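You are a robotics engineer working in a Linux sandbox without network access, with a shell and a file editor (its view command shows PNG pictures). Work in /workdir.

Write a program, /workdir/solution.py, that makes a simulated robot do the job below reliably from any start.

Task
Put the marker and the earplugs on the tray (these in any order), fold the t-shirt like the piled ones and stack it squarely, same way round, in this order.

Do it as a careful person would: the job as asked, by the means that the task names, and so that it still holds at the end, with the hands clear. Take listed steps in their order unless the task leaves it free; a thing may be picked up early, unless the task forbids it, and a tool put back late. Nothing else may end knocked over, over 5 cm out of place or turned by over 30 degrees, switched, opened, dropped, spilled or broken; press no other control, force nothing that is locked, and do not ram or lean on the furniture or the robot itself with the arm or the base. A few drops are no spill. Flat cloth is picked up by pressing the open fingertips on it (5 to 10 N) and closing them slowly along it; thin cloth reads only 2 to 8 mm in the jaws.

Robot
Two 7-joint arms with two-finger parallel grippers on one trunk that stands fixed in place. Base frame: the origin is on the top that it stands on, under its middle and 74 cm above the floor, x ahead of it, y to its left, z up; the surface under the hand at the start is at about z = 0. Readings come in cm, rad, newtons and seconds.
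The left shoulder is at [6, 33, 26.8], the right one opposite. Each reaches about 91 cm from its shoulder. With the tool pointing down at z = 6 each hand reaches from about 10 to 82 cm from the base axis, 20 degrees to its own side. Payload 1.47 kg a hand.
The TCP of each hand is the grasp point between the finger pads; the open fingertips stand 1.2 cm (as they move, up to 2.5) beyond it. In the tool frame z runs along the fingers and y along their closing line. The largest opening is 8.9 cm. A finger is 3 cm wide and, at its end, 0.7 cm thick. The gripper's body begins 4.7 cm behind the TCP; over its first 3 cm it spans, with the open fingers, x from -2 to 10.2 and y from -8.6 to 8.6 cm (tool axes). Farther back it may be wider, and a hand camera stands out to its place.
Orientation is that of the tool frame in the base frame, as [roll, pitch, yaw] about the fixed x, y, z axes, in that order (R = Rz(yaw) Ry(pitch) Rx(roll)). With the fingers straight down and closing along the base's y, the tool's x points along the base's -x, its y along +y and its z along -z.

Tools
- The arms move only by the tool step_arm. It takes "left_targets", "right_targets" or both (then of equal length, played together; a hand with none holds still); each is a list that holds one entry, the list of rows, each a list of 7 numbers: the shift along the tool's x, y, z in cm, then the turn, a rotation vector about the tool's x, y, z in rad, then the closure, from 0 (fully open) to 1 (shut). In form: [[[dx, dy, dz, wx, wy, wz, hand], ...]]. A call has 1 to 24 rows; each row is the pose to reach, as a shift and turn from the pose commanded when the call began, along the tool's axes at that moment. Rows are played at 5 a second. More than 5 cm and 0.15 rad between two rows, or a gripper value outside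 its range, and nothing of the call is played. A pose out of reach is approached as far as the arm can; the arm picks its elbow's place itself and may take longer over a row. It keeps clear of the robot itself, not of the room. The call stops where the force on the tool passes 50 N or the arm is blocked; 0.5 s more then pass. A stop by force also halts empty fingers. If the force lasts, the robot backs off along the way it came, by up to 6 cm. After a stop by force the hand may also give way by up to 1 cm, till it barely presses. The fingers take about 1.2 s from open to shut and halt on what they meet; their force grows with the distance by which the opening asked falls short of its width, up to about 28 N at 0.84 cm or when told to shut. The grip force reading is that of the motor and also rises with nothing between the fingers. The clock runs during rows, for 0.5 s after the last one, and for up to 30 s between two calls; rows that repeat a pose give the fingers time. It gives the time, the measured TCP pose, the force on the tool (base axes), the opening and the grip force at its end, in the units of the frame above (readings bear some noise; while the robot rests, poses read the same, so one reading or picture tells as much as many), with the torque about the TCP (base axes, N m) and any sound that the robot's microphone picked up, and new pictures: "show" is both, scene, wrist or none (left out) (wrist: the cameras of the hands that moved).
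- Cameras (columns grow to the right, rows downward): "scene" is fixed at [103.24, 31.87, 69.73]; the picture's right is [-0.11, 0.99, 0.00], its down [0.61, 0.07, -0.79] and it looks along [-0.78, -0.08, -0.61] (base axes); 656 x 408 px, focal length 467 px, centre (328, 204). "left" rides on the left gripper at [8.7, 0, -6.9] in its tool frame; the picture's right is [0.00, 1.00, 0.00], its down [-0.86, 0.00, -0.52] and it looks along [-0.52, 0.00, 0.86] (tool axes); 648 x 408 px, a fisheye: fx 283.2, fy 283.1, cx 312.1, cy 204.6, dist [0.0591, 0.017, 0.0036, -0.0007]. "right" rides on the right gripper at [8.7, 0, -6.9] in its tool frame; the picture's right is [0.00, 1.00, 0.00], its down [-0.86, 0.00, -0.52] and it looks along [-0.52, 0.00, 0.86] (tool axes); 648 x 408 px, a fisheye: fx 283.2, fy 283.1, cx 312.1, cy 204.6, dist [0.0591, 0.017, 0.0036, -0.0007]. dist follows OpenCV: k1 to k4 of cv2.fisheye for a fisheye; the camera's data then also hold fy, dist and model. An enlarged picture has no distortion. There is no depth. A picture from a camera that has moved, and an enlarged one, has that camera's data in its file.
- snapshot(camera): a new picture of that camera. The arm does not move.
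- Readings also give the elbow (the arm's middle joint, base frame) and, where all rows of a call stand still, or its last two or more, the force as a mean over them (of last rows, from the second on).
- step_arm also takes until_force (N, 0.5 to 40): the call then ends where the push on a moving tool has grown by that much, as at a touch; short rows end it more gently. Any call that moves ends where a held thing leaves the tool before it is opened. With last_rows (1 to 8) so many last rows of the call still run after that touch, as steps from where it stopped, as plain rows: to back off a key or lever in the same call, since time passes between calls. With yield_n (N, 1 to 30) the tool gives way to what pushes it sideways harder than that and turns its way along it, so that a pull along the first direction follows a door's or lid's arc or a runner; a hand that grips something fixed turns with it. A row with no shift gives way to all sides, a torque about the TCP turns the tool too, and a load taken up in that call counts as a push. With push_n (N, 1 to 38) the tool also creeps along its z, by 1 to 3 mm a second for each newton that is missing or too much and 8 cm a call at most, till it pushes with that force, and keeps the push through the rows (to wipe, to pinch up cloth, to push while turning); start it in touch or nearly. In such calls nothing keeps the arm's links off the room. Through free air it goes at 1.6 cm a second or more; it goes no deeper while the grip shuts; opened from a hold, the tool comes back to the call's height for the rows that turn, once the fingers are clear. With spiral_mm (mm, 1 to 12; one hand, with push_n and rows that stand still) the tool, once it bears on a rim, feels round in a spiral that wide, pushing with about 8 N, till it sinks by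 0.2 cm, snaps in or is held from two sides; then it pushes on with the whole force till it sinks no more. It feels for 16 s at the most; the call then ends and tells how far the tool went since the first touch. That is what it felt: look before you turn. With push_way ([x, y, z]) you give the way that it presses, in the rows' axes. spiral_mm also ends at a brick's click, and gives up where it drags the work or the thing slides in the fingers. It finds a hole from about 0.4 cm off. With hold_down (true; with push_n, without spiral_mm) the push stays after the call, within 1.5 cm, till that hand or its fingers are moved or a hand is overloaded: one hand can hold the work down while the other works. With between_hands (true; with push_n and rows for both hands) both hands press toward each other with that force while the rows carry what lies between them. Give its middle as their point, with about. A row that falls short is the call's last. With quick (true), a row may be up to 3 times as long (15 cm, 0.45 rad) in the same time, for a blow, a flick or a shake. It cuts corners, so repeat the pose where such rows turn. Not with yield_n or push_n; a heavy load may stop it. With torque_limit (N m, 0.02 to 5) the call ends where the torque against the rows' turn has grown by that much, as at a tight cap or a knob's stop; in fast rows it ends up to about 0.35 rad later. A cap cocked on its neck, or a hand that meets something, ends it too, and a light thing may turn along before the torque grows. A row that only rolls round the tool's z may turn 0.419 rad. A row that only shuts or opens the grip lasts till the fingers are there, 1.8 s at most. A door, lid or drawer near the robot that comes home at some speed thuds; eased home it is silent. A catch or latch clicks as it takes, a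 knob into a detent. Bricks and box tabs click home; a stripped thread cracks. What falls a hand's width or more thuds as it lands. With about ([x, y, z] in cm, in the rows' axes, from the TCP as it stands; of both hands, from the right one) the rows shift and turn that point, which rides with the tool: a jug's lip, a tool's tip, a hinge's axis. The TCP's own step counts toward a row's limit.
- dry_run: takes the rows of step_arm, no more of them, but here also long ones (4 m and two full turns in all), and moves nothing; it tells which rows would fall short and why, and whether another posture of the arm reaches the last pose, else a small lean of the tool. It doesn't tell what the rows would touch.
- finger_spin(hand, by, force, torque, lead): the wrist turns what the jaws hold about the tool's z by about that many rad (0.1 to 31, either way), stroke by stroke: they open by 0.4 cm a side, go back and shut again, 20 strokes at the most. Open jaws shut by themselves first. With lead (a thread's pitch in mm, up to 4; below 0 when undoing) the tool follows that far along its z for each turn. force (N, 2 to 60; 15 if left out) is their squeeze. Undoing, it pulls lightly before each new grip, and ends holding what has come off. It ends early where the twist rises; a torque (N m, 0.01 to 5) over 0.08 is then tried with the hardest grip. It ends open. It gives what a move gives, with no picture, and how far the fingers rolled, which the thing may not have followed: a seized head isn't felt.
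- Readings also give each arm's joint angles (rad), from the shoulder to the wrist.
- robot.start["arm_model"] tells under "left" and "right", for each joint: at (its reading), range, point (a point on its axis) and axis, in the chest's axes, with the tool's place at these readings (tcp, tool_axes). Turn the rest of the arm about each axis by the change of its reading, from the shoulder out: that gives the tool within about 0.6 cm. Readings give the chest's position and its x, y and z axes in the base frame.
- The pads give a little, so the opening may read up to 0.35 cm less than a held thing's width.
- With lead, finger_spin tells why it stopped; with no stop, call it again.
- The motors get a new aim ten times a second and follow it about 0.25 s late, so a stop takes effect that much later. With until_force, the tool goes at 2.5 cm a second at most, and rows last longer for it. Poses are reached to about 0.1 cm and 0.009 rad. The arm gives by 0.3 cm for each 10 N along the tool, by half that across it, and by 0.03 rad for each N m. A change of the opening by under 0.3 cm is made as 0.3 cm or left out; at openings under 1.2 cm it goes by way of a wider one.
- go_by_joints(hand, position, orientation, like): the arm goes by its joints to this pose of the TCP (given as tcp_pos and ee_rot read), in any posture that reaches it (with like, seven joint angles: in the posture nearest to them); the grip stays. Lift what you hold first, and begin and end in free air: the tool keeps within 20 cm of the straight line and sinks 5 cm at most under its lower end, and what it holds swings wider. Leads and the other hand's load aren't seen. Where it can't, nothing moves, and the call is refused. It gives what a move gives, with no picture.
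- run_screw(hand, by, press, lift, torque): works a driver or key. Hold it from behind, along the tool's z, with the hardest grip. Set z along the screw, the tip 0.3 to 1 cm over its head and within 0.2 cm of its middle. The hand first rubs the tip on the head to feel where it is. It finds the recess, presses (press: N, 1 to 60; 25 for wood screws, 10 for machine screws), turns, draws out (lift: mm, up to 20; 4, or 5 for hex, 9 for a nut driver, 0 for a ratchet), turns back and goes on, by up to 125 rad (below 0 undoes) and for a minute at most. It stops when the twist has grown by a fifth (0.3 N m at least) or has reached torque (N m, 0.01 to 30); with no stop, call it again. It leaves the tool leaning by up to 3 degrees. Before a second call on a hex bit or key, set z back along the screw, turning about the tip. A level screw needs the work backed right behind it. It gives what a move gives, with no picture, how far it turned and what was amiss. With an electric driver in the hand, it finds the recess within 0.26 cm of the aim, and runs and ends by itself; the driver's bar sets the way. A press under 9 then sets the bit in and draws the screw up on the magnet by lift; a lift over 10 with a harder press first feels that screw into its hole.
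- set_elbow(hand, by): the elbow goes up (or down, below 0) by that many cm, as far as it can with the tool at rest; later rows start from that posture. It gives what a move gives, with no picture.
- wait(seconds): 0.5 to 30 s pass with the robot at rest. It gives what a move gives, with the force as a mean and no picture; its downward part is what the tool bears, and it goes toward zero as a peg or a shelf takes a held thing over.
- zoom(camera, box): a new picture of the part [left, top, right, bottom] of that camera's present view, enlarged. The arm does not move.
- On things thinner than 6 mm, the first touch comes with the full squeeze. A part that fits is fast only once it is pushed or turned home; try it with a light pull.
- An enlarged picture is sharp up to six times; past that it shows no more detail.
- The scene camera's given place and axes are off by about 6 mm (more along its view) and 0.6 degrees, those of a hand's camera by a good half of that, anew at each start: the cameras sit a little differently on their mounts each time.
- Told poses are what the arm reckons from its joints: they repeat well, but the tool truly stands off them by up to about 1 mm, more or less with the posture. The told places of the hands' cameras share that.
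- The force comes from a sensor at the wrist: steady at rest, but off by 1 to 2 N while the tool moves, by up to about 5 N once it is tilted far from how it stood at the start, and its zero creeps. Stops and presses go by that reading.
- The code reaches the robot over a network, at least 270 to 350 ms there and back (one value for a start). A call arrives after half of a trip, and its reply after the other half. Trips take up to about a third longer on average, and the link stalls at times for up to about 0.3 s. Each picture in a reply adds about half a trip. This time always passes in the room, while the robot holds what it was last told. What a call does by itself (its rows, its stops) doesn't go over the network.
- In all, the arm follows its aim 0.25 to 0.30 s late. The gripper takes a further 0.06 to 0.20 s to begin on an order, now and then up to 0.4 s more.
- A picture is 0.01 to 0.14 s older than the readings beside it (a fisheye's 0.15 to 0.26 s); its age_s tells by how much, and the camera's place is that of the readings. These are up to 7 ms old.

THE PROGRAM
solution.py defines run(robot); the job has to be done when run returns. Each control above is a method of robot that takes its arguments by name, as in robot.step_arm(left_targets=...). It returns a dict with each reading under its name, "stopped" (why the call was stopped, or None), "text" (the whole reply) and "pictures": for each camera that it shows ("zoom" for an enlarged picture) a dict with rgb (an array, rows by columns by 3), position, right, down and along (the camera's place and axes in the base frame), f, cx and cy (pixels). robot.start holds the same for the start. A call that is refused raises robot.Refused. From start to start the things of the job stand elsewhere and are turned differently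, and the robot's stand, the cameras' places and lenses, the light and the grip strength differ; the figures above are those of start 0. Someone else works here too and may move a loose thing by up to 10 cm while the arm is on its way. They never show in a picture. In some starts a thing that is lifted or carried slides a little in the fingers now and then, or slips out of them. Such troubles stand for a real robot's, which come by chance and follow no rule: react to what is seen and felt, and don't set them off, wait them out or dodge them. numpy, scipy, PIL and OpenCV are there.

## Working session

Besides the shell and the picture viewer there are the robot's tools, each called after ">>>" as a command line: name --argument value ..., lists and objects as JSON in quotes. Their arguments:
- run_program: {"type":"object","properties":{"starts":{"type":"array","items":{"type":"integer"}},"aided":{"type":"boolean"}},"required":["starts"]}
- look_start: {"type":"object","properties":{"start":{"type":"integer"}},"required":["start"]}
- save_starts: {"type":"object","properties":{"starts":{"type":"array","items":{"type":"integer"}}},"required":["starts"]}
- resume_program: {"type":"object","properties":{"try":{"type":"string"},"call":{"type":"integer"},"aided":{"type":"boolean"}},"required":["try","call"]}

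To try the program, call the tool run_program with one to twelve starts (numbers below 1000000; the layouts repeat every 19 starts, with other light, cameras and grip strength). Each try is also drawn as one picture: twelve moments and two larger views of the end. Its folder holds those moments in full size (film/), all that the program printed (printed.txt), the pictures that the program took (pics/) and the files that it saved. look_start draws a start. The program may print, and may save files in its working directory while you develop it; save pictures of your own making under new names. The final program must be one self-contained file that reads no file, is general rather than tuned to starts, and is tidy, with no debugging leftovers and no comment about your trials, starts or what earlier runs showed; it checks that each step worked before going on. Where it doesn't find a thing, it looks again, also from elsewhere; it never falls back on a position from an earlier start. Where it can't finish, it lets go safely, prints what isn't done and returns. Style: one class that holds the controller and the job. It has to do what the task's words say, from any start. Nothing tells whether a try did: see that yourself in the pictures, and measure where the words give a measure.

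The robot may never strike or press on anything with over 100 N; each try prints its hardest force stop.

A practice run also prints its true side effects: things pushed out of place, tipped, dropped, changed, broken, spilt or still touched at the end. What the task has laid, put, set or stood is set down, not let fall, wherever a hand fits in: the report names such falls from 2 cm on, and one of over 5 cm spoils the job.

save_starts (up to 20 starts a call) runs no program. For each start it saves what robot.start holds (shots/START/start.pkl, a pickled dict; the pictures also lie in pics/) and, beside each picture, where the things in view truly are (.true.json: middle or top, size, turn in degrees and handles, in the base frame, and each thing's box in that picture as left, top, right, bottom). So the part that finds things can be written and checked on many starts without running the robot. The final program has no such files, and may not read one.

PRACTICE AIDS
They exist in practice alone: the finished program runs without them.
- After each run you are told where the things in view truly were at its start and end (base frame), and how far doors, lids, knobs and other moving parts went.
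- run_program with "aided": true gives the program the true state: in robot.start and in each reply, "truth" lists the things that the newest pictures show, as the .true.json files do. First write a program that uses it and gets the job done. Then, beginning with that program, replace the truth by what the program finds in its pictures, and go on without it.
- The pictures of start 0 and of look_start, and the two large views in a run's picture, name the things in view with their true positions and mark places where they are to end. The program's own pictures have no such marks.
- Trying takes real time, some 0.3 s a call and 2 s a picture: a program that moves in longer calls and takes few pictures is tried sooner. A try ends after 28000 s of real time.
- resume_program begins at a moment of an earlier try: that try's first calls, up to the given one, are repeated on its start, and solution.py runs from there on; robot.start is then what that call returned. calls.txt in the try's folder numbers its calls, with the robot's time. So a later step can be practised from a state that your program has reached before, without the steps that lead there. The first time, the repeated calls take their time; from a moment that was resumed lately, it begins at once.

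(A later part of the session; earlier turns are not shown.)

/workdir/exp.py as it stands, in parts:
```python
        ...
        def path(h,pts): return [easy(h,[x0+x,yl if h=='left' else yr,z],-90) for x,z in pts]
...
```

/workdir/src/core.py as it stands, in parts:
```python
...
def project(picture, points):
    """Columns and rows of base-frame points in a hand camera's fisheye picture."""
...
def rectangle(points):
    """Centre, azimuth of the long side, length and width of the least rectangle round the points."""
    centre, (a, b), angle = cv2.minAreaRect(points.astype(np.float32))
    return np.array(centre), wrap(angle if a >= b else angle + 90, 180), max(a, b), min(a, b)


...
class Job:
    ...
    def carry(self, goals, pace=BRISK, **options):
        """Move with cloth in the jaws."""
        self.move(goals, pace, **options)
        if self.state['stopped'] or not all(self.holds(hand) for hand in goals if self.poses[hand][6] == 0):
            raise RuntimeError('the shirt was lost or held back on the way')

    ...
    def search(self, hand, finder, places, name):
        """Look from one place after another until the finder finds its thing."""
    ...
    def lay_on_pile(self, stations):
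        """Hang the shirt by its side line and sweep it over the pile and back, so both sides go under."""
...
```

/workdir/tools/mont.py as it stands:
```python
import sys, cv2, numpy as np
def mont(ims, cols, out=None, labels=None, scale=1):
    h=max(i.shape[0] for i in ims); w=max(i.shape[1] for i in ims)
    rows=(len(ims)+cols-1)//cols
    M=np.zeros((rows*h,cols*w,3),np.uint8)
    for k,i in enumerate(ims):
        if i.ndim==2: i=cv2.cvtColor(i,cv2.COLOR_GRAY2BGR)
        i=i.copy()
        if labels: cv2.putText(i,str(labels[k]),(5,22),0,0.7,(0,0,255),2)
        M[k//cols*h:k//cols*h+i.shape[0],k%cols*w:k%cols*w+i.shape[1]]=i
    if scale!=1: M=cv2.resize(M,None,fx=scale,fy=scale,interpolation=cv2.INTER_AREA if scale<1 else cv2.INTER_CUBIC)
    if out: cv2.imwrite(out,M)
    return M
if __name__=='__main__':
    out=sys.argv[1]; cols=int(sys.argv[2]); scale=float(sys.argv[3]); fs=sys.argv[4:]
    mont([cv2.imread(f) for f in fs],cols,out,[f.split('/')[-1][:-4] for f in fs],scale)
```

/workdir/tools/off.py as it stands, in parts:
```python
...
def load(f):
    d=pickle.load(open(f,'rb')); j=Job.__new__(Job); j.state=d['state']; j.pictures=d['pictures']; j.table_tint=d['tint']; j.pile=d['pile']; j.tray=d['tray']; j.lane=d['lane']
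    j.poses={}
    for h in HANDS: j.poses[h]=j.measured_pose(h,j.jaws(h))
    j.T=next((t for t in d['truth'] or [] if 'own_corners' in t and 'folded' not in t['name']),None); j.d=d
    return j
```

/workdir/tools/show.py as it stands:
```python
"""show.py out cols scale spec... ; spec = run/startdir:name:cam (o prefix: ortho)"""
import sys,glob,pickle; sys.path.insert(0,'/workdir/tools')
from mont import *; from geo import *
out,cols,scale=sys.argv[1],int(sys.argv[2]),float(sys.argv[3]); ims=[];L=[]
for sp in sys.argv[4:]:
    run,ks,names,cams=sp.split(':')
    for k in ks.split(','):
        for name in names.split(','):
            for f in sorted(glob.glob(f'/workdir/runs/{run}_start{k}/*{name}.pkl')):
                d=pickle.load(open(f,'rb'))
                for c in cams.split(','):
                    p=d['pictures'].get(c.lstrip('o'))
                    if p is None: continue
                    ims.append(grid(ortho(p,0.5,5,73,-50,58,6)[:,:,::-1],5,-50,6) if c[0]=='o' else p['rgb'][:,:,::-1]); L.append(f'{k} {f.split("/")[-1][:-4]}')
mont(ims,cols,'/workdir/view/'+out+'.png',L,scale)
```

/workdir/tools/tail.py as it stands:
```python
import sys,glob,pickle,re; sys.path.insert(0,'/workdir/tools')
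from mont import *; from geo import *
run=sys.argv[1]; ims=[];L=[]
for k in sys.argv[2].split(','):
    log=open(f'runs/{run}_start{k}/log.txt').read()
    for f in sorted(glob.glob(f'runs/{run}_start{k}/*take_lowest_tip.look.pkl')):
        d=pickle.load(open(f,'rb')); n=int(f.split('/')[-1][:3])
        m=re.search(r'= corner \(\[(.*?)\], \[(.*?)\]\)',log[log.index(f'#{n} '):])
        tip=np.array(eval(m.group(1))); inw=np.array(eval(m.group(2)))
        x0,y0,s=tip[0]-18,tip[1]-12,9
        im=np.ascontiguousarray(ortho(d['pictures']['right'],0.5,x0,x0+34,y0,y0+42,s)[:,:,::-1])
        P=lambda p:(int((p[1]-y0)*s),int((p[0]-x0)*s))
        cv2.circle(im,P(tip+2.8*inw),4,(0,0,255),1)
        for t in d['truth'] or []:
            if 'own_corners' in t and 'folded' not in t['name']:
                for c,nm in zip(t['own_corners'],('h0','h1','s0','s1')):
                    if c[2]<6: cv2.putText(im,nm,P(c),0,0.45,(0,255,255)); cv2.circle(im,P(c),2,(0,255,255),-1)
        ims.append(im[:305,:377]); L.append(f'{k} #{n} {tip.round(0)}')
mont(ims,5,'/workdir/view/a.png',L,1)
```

```bash
cd /workdir && cat > tools/final.py <<'EOF'
"""final.py run starts: the result over the pile's outline, from the hand and the scene camera"""
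import sys,glob,pickle; sys.path.insert(0,'/workdir/tools')
from mont import *; from geo import *
ims=[];L=[]
pat=sys.argv[3] if len(sys.argv)>3 else 'fold_and_stack.look'
for k in sys.argv[2].split(','):
    for f in sorted(glob.glob(f'/workdir/runs/{sys.argv[1]}_start{k}/*{pat}.pkl'))[-1:]:
        D=pickle.load(open(f,'rb')); c,a=D['pile']
        for t in D['truth'] or []:
            if 'folded' in t['name'] and t['centre'][2]>2: a=t['yaw']-90; c=np.array(t['centre'][:2])+0.7*np.array([np.cos(np.radians(a)),np.sin(np.radians(a))])
        v=np.array([np.cos(np.radians(a)),np.sin(np.radians(a))]); u=np.array([-v[1],v[0]]); s=9
        V,U=np.meshgrid(np.arange(-24,24,1/s),np.arange(-21,21,1/s),indexing='ij')
        P=np.dstack([c+V[...,None]*v+U[...,None]*u,np.full(V.shape,5.0)])
        uv=project(D['pictures']['right'],P).astype(np.float32)
        im=cv2.remap(np.ascontiguousarray(D['pictures']['right']['rgb'][:,:,::-1]),uv[...,0],uv[...,1],cv2.INTER_CUBIC)
        im=cv2.convertScaleAbs(im,alpha=1.35)
        cv2.rectangle(im,(int((21-14.3)*s),int((24-19.3)*s)),(int((21+14.3)*s),int((24+17.9)*s)),(0,0,255),1)
        cv2.line(im,(21*s,0),(21*s,40),(0,0,255),1)
        ims.append(im); L.append(k)
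mont(ims,min(5,len(ims)),'/workdir/view/a.png',L,1)
EOF
python3 tools/final.py 013 0,1,3,4,5,6,7,9,12,15
cat > tools/sum.sh <<'EOF'
r=$1; shift
for k in "$@"; do echo -n "== $k "; awk '/take_any_tip/{f=1} f' runs/${r}_start$k/log.txt | grep -E "^ +(=|!!|ELBOW|TEXT)" | grep -vE "find_shirt|= corner|= pinch |!! take_sleeves|!! fold_in|= pinch_tip True|fit_line|take_side|= fold_in" | cut -c1-100 | tr -s ' ' | tr '\n' ';' | sed 's/; = /; /g'; echo; done
EOF
bash tools/sum.sh 013 0 1 2 3 4 5 6 7 9 12 15 18
```

```text
== 0  = stretch 75.28; spread 75.28; match_sleeve (0.47, [55.67, -4.49], 130.93, 1); take_sleeves True; stretch 70.87; spread 70.87; find_hem [0.04, 15.54]; find_fold_line {left:[45.13, 37.0], right:[43.44, -6.56]}; stretch 46.36; find_half_fold ([41.55, 3.4], -0.12, 35.94);
== 1  = stretch 74.69; spread 74.69; match_sleeve (0.56, [55.07, -5.69], 131.09, 1); take_sleeves True; stretch 67.49; spread 67.49; find_hem [0.07, 14.42]; find_fold_line {left:[46.04, 33.79], right:[42.77, -9.16]}; stretch 46.10; find_half_fold ([41.36, 0.96], 0.74, 35.36);
== 2  ELBOW left [-11.41, 34.91, 50.91]; stretch 64.13; spread 64.13; match_sleeve (1.32, [40.85, -12.21], 129.94, 1); stretch 74.59; spread 74.59; match_sleeve (1.11, [46.42, -12.73], 123.89, 1); !! fold_and_stack no attempt at the t-shirt worked;
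== 3  = stretch 73.76; spread 73.76; ELBOW right [-1.9, -44.01, 53.3]; match_sleeve (0.84, [54.09, -10.79], 127.12, 1); take_sleeves True; stretch 67.96; spread 67.96; find_hem [0.0, 12.51]; find_fold_line {left:[41.56, 27.73], right:[41.48, -15.39]}; stretch 46.20; find_half_fold ([41.52, 2.99], 0.21, 34.70);
== 4  = stretch 73.33; spread 73.33; match_sleeve (0.73, [54.85, -9.53], 130.67, 1); take_sleeves True; stretch 69.32; spread 69.32; find_hem [0.03, 15.53]; find_fold_line {left:[44.72, 30.19], right:[43.25, -13.17]}; stretch 46.04; find_half_fold ([41.58, 1.86], 1.15, 35.71);
== 5  = stretch 73.58; spread 73.58; match_sleeve (0.67, [53.1, -5.34], 127.24, 1); take_sleeves True; stretch 69.55; spread 69.55; find_hem [0.04, 12.74]; find_fold_line {left:[42.96, 35.09], right:[41.16, -7.8]}; stretch 45.21; find_half_fold ([41.87, 3.09], 0.39, 34.84);
== 6  = stretch 72.46; spread 72.46; match_sleeve (0.79, [54.08, 3.19], 127.77, 1); take_sleeves True; stretch 66.13; spread 66.13; find_hem [0.07, 14.31]; find_fold_line {left:[45.78, 41.04], right:[42.85, -1.99]}; stretch 45.92; find_half_fold ([40.76, 5.33], -0.96, 35.74); ELBOW left [-12.71, 27.31, 49.31];
== 7  = stretch 72.65; spread 72.65; match_sleeve (0.62, [54.29, -4.18], 128.96, 1); take_sleeves True; stretch 68.17; spread 68.17; find_hem [0.06, 13.94]; find_fold_line {left:[44.43, 33.92], right:[41.89, -8.19]}; stretch 44.96; find_half_fold ([41.67, 2.25], 1.26, 35.84);
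== 9  = stretch 68.08; spread 68.08; match_sleeve (0.65, [49.87, -11.65], 125.17, 1); take_sleeves True; stretch 68.33; spread 68.33; find_hem [-0.02, 16.09]; find_fold_line {left:[45.0, 30.61], right:[45.71, -11.96]}; stretch 45.99; find_half_fold ([41.03, 2.14], -0.75, 36.24);
== 12  = stretch 73.23; spread 73.23; match_sleeve (0.60, [53.85, -8.48], 129.26, 1); take_sleeves True; stretch 67.23; spread 67.23; find_hem [0.03, 13.28]; find_fold_line {left:[42.96, 28.74], right:[41.55, -14.07]}; stretch 45.35; find_half_fold ([41.18, 2.67], 0.89, 34.94); ELBOW right [-2.21, -45.2, 52.68];
== 15  = stretch 76.58; spread 76.58; match_sleeve (0.40, [54.47, -11.87], 128.09, 1); take_sleeves True; stretch 70.94; spread 70.94; find_hem [0.07, 12.09]; find_fold_line {left:[43.97, 27.46], right:[40.78, -13.58]}; stretch 43.34; find_half_fold ([41.25, 0.54], -0.93, 36.72);
== 18  = stretch 63.71; spread 63.71; match_sleeve (1.38, [39.06, -17.69], 130.05, 1); stretch 74.95; spread 74.95; match_sleeve (1.06, [38.73, -14.95], 159.29, 1); !! fold_and_stack no attempt at the t-shirt worked;
```

View /workdir/view/a.png

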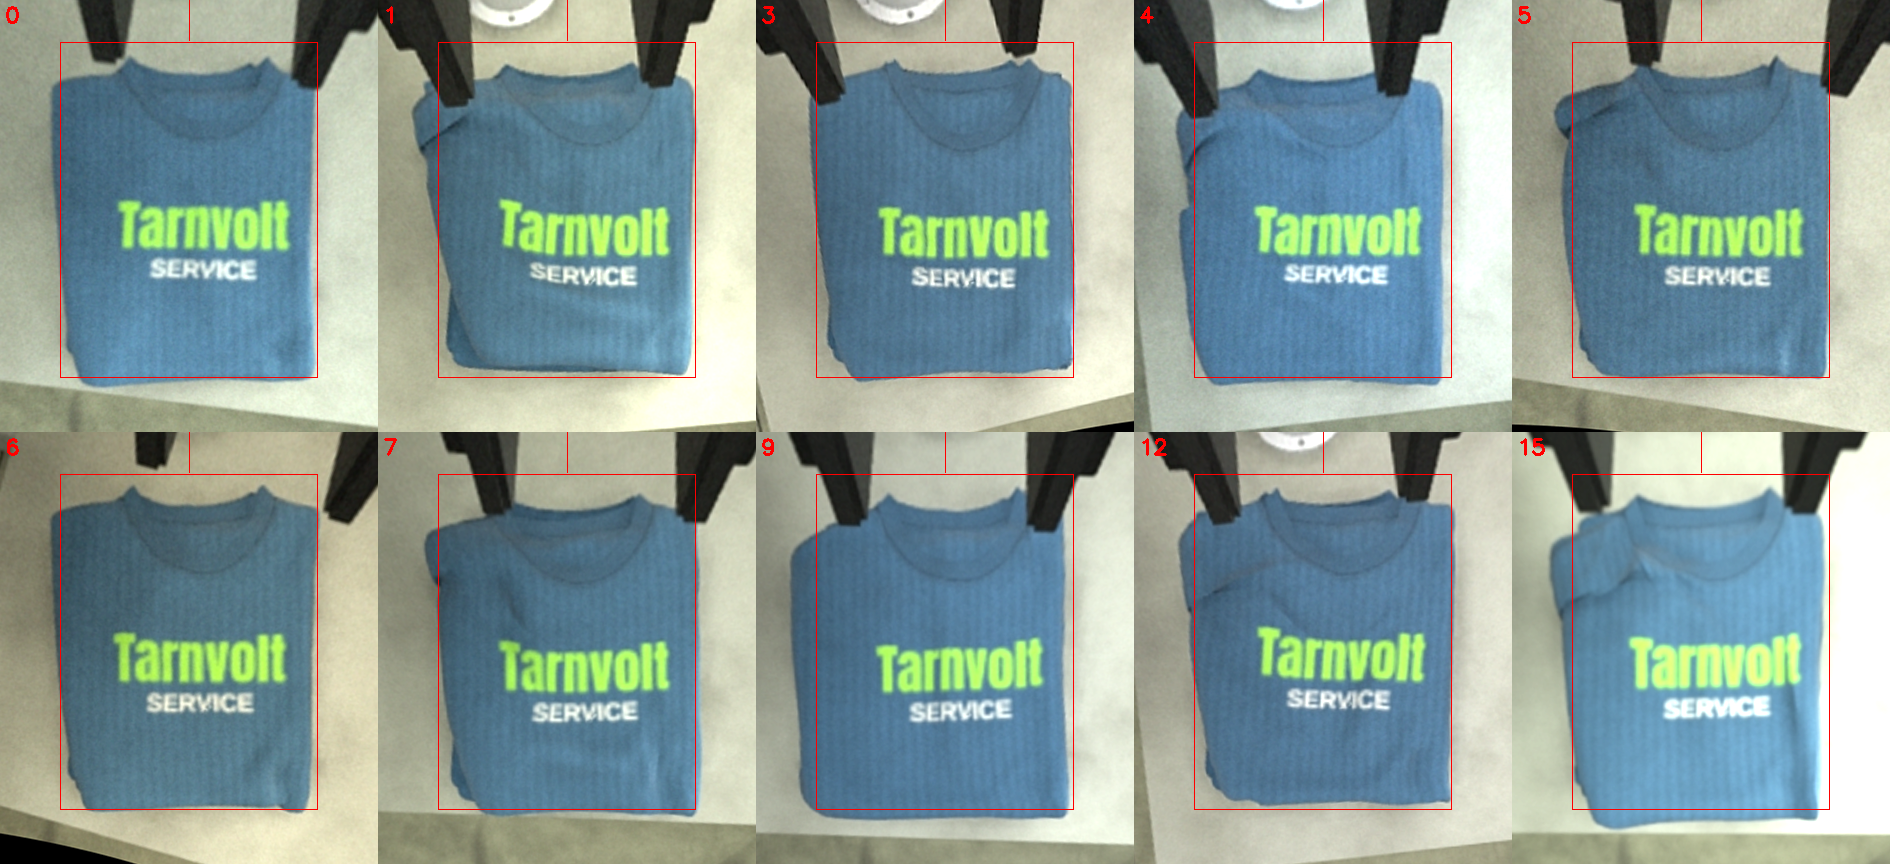

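```bash
cd /workdir && cat > tools/sweep.py <<'EOF'
import sys,glob,pickle; sys.path.insert(0,'/workdir/tools')
from mont import *; from geo import *
ims=[];L=[]
for k in sys.argv[2].split(','):
    fs=sorted(glob.glob(f'/workdir/runs/{sys.argv[1]}_start{k}/*lay_on_pile.carry.pkl'))
    for f in fs[-3:]:
        D=pickle.load(open(f,'rb')); s=D['pictures']['scene']; c=D['pile'][0]
        last=f==fs[-1]; r=90 if last else 150
        uv=project(s,[*c,4 if last else 25]).astype(int); im=cv2.copyMakeBorder(s['rgb'][:,:,::-1],300,300,300,300,0)[uv[1]+300-r:uv[1]+300+r,uv[0]+300-r:uv[0]+300+r]
        ims.append(cv2.convertScaleAbs(cv2.resize(im,(320,320),interpolation=cv2.INTER_CUBIC),alpha=1.3)); L.append(k+' '+f.split('/')[-1][:3])
mont(ims,6,'/workdir/view/a.png',L,1)
EOF
python3 tools/sweep.py 013 0,1,4,5,7,9,12,15; grep -A30 "= find_half_fold" runs/013_start1/log.txt | cut -c1-150
```

```text
    = find_half_fold ([41.36, 0.96], 0.74, 35.36)
#79 t=198.1/1584 take_side.pinch  |L 30.9 13.1 10.0 w5.48 F -0.5 -0.1 0.0 |R 56.4 12.9 9.7 w5.45 F -0.1 -0.6 -0.5 
#80 t=199.6/1585 pinch.straighten go_by_joints |L 31.0 12.8 10.0 w5.48 F -0.4 -0.1 0.1 |R 56.5 13.0 9.8 w5.45 F -0.5 -0.1 -0.2 
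#81 t=200.7/1592 take_side.pinch  |L 31.0 12.8 3.9 w5.48 F -0.7 -0.1 0.0 |R 56.6 13.4 4.5 w5.45 F 0.4 1.0 1.7 
#82 t=211.5/1827 take_side.pinch  |L 31.1 12.7 3.1 w0.76 F 0.1 0.5 7.1 |R 56.5 13.5 3.0 w0.8 F -0.5 0.3 8.1 
    = pinch True
    = take_side {left:-10.18, right:15.18}
#83 t=214.1/1889 lay_on_pile.carry  |L 32.3 -7.3 48.7 w0.72 F 1.7 0.1 -1.3 |R 57.7 -6.7 48.5 w0.68 F -3.4 0.0 0.3 
          HS [[31.4, -16.1, 12.5], [33.6, -9.1, 37.1], [38.8, -5.7, 26.3], [41.8, -12.3, 2.4]] N [29.1, -13.1, 36.8]
#84 t=216.9/1934 lay_on_pile.carry  |L 26.4 -15.3 59.8 w0.72 F 1.4 -0.3 -1.7 |R 51.2 -19.6 60.3 w0.68 F -2.5 0.6 -0.1 
          HS [[23.7, -21.8, 24.9], [27.8, -18.3, 49.7], [32.5, -14.4, 38.6], [33.7, -18.6, 15.2]] N [23.1, -22.6, 49.9]
#85 t=221.5/2006 lay_on_pile.carry  |L 24.1 -44.1 30.8 w0.72 F 0.1 -0.2 -1.6 |R 48.6 -52.8 30.8 w0.68 F -1.1 0.4 -0.4 
          HS [[21.0, -41.7, 1.9], [24.3, -46.9, 20.9], [29.0, -43.5, 9.5], [27.3, -29.0, 4.1]] N [19.5, -50.5, 21.4]
#86 t=225.0/2062 lay_on_pile.carry  |L 27.2 -14.6 7.8 w0.72 F 0.0 -1.1 1.6 |R 52.8 -17.5 7.8 w0.72 F -1.1 -1.8 1.7 
          HS [[21.1, -42.6, 2.6], [26.1, -24.4, 5.1], [31.9, -36.1, 6.1], [27.3, -28.9, 4.0]] N [21.9, -25.5, 4.1]
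#87 t=227.6/2103 lay_on_pile.let_go  |L 27.0 -14.6 7.6 w3.92 F -0.8 -0.1 -0.2 |R 52.6 -17.5 7.8 w4.04 F -0.5 0.2 -0.2 
#88 t=229.4/2116 lay_on_pile.let_go  |L 26.0 -12.3 19.0 w3.92 F -0.2 0.2 0.2 |R 52.7 -17.6 19.8 w4.04 F -0.7 -0.2 0.0 
#89 t=231.5/2120 fold_and_stack.look  |L 40.8 19.9 42.9 w3.92 F -0.4 0.1 0.1 |R 39.6 -27.7 42.9 w4.04 F -0.4 0.0 0.0 
          HS [[21.1, -42.6, 2.6], [26.0, -24.5, 5.1], [31.9, -36.2, 6.1], [27.3, -28.9, 4.0]] N [21.8, -25.6, 4.1]
```

View /workdir/view/a.png

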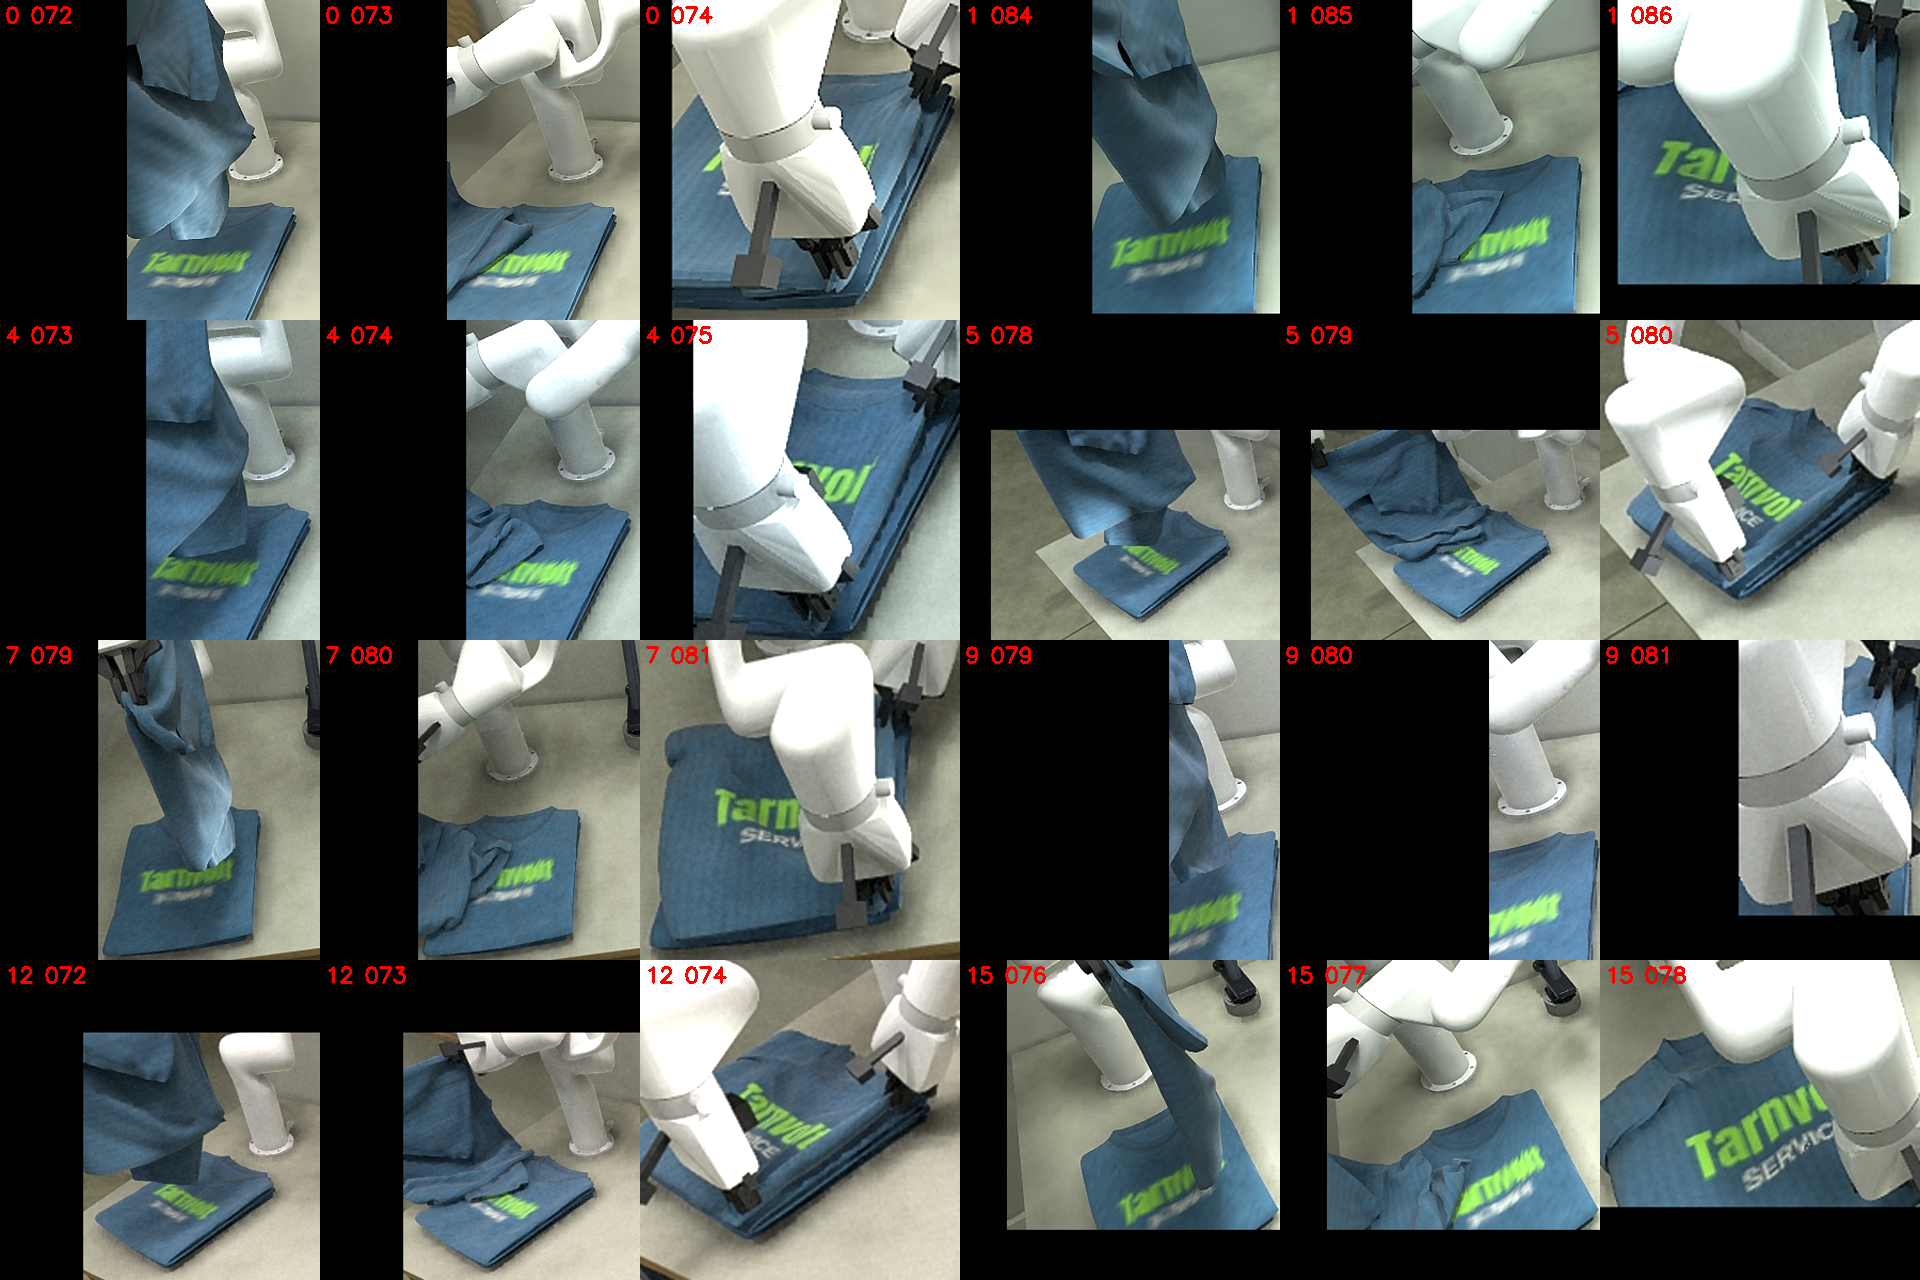

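```bash
cd /workdir && python3 tools/show.py a 4 0.72 007:6,8:side,S1,S2:scene 007:6,8:packet:oright 013:5,12:find_half_fold.look:oright 013:7,15:find_half_fold.look:oright; grep -B1 "ELBOW" runs/013_start{2,3,6,12}/log.txt | cut -c1-190
```

```text
runs/013_start2/log.txt-#36 t=71.1/227 pinch.straighten go_by_joints |L 21.1 8.6 19.0 w3.84 F 0.1 0.0 -0.1 |R 48.0 -30.0 32.0 w4.0 F -0.9 0.5 0.2 stopped (left hand): the arm was blocked (up
runs/013_start2/log.txt:    ELBOW left [-11.41, 34.91, 50.91]
--
runs/013_start3/log.txt-#40 t=97.8/678 lay_slantwise.carry  |L 34.2 37.9 27.9 w0.32 F -0.4 -1.1 -1.3 |R 34.1 -32.8 28.0 w0.44 F 0.0 0.6 -0.5 
runs/013_start3/log.txt:    ELBOW right [-1.9, -44.01, 53.3]
--
runs/013_start6/log.txt-#73 t=188.0/1852 lay_on_pile.carry  |L 24.2 -14.9 59.6 w0.77 F 1.8 -0.2 -2.6 |R 48.4 -10.6 60.6 w0.73 F -1.1 -0.8 -0.6 
runs/013_start6/log.txt:    ELBOW left [-12.71, 27.31, 49.31]
--
runs/013_start12/log.txt-#77 t=205.5/2113 fold_and_stack.look  |L 41.2 19.9 43.0 w3.96 F -0.1 0.1 0.0 |R 40.0 -32.0 42.8 w4.0 F -0.1 -0.1 -0.1 
runs/013_start12/log.txt:    ELBOW right [-2.21, -45.2, 52.68]
```

View /workdir/view/a.png

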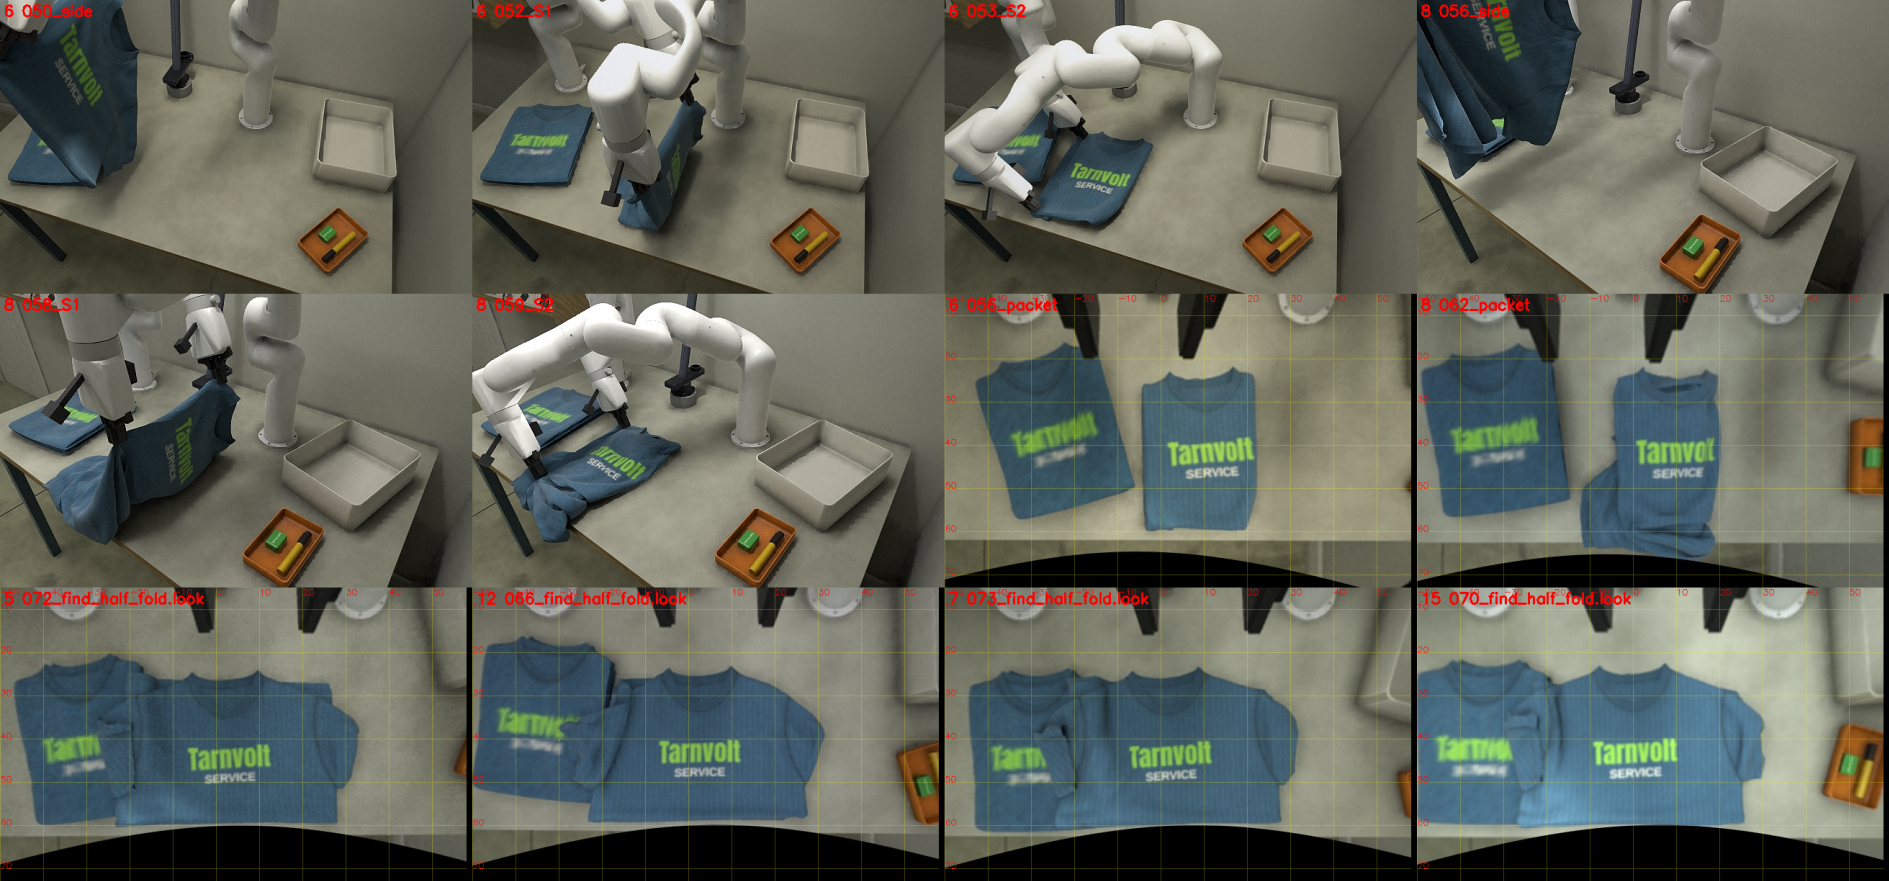

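```bash
cd /workdir && sed -i 's/^    m=re.search(r.= corner.*$/XX/' /dev/null; python3 - <<'EOF'
s=open('/workdir/tools/tail.py').read()
s=s.replace(r"""m=re.search(r'= corner \(\[(.*?)\], \[(.*?)\]\)',""",r"""m=re.search(r'= corner \(\[(.*?)\], (.*?)\)',""").replace("inw=np.array(eval(m.group(2)))","inw=np.zeros(2)")
s=s.replace("mont(ims,5","mont(ims,5").replace("L,1)","L,0.9)")
open('/workdir/tools/tail.py','w').write(s)
EOF
python3 tools/tail.py 013 0,1,2,3,4,5,6,7,9,12,15,18; cp view/a.png view/b.png; python3 tools/show.py a 4 0.72 013:2,18,3,9:lay_slantwise.look:oright 013:0,6:lay_slantwise.look:oright
```

```text
sed: couldn't edit /dev/null: not a regular file
```

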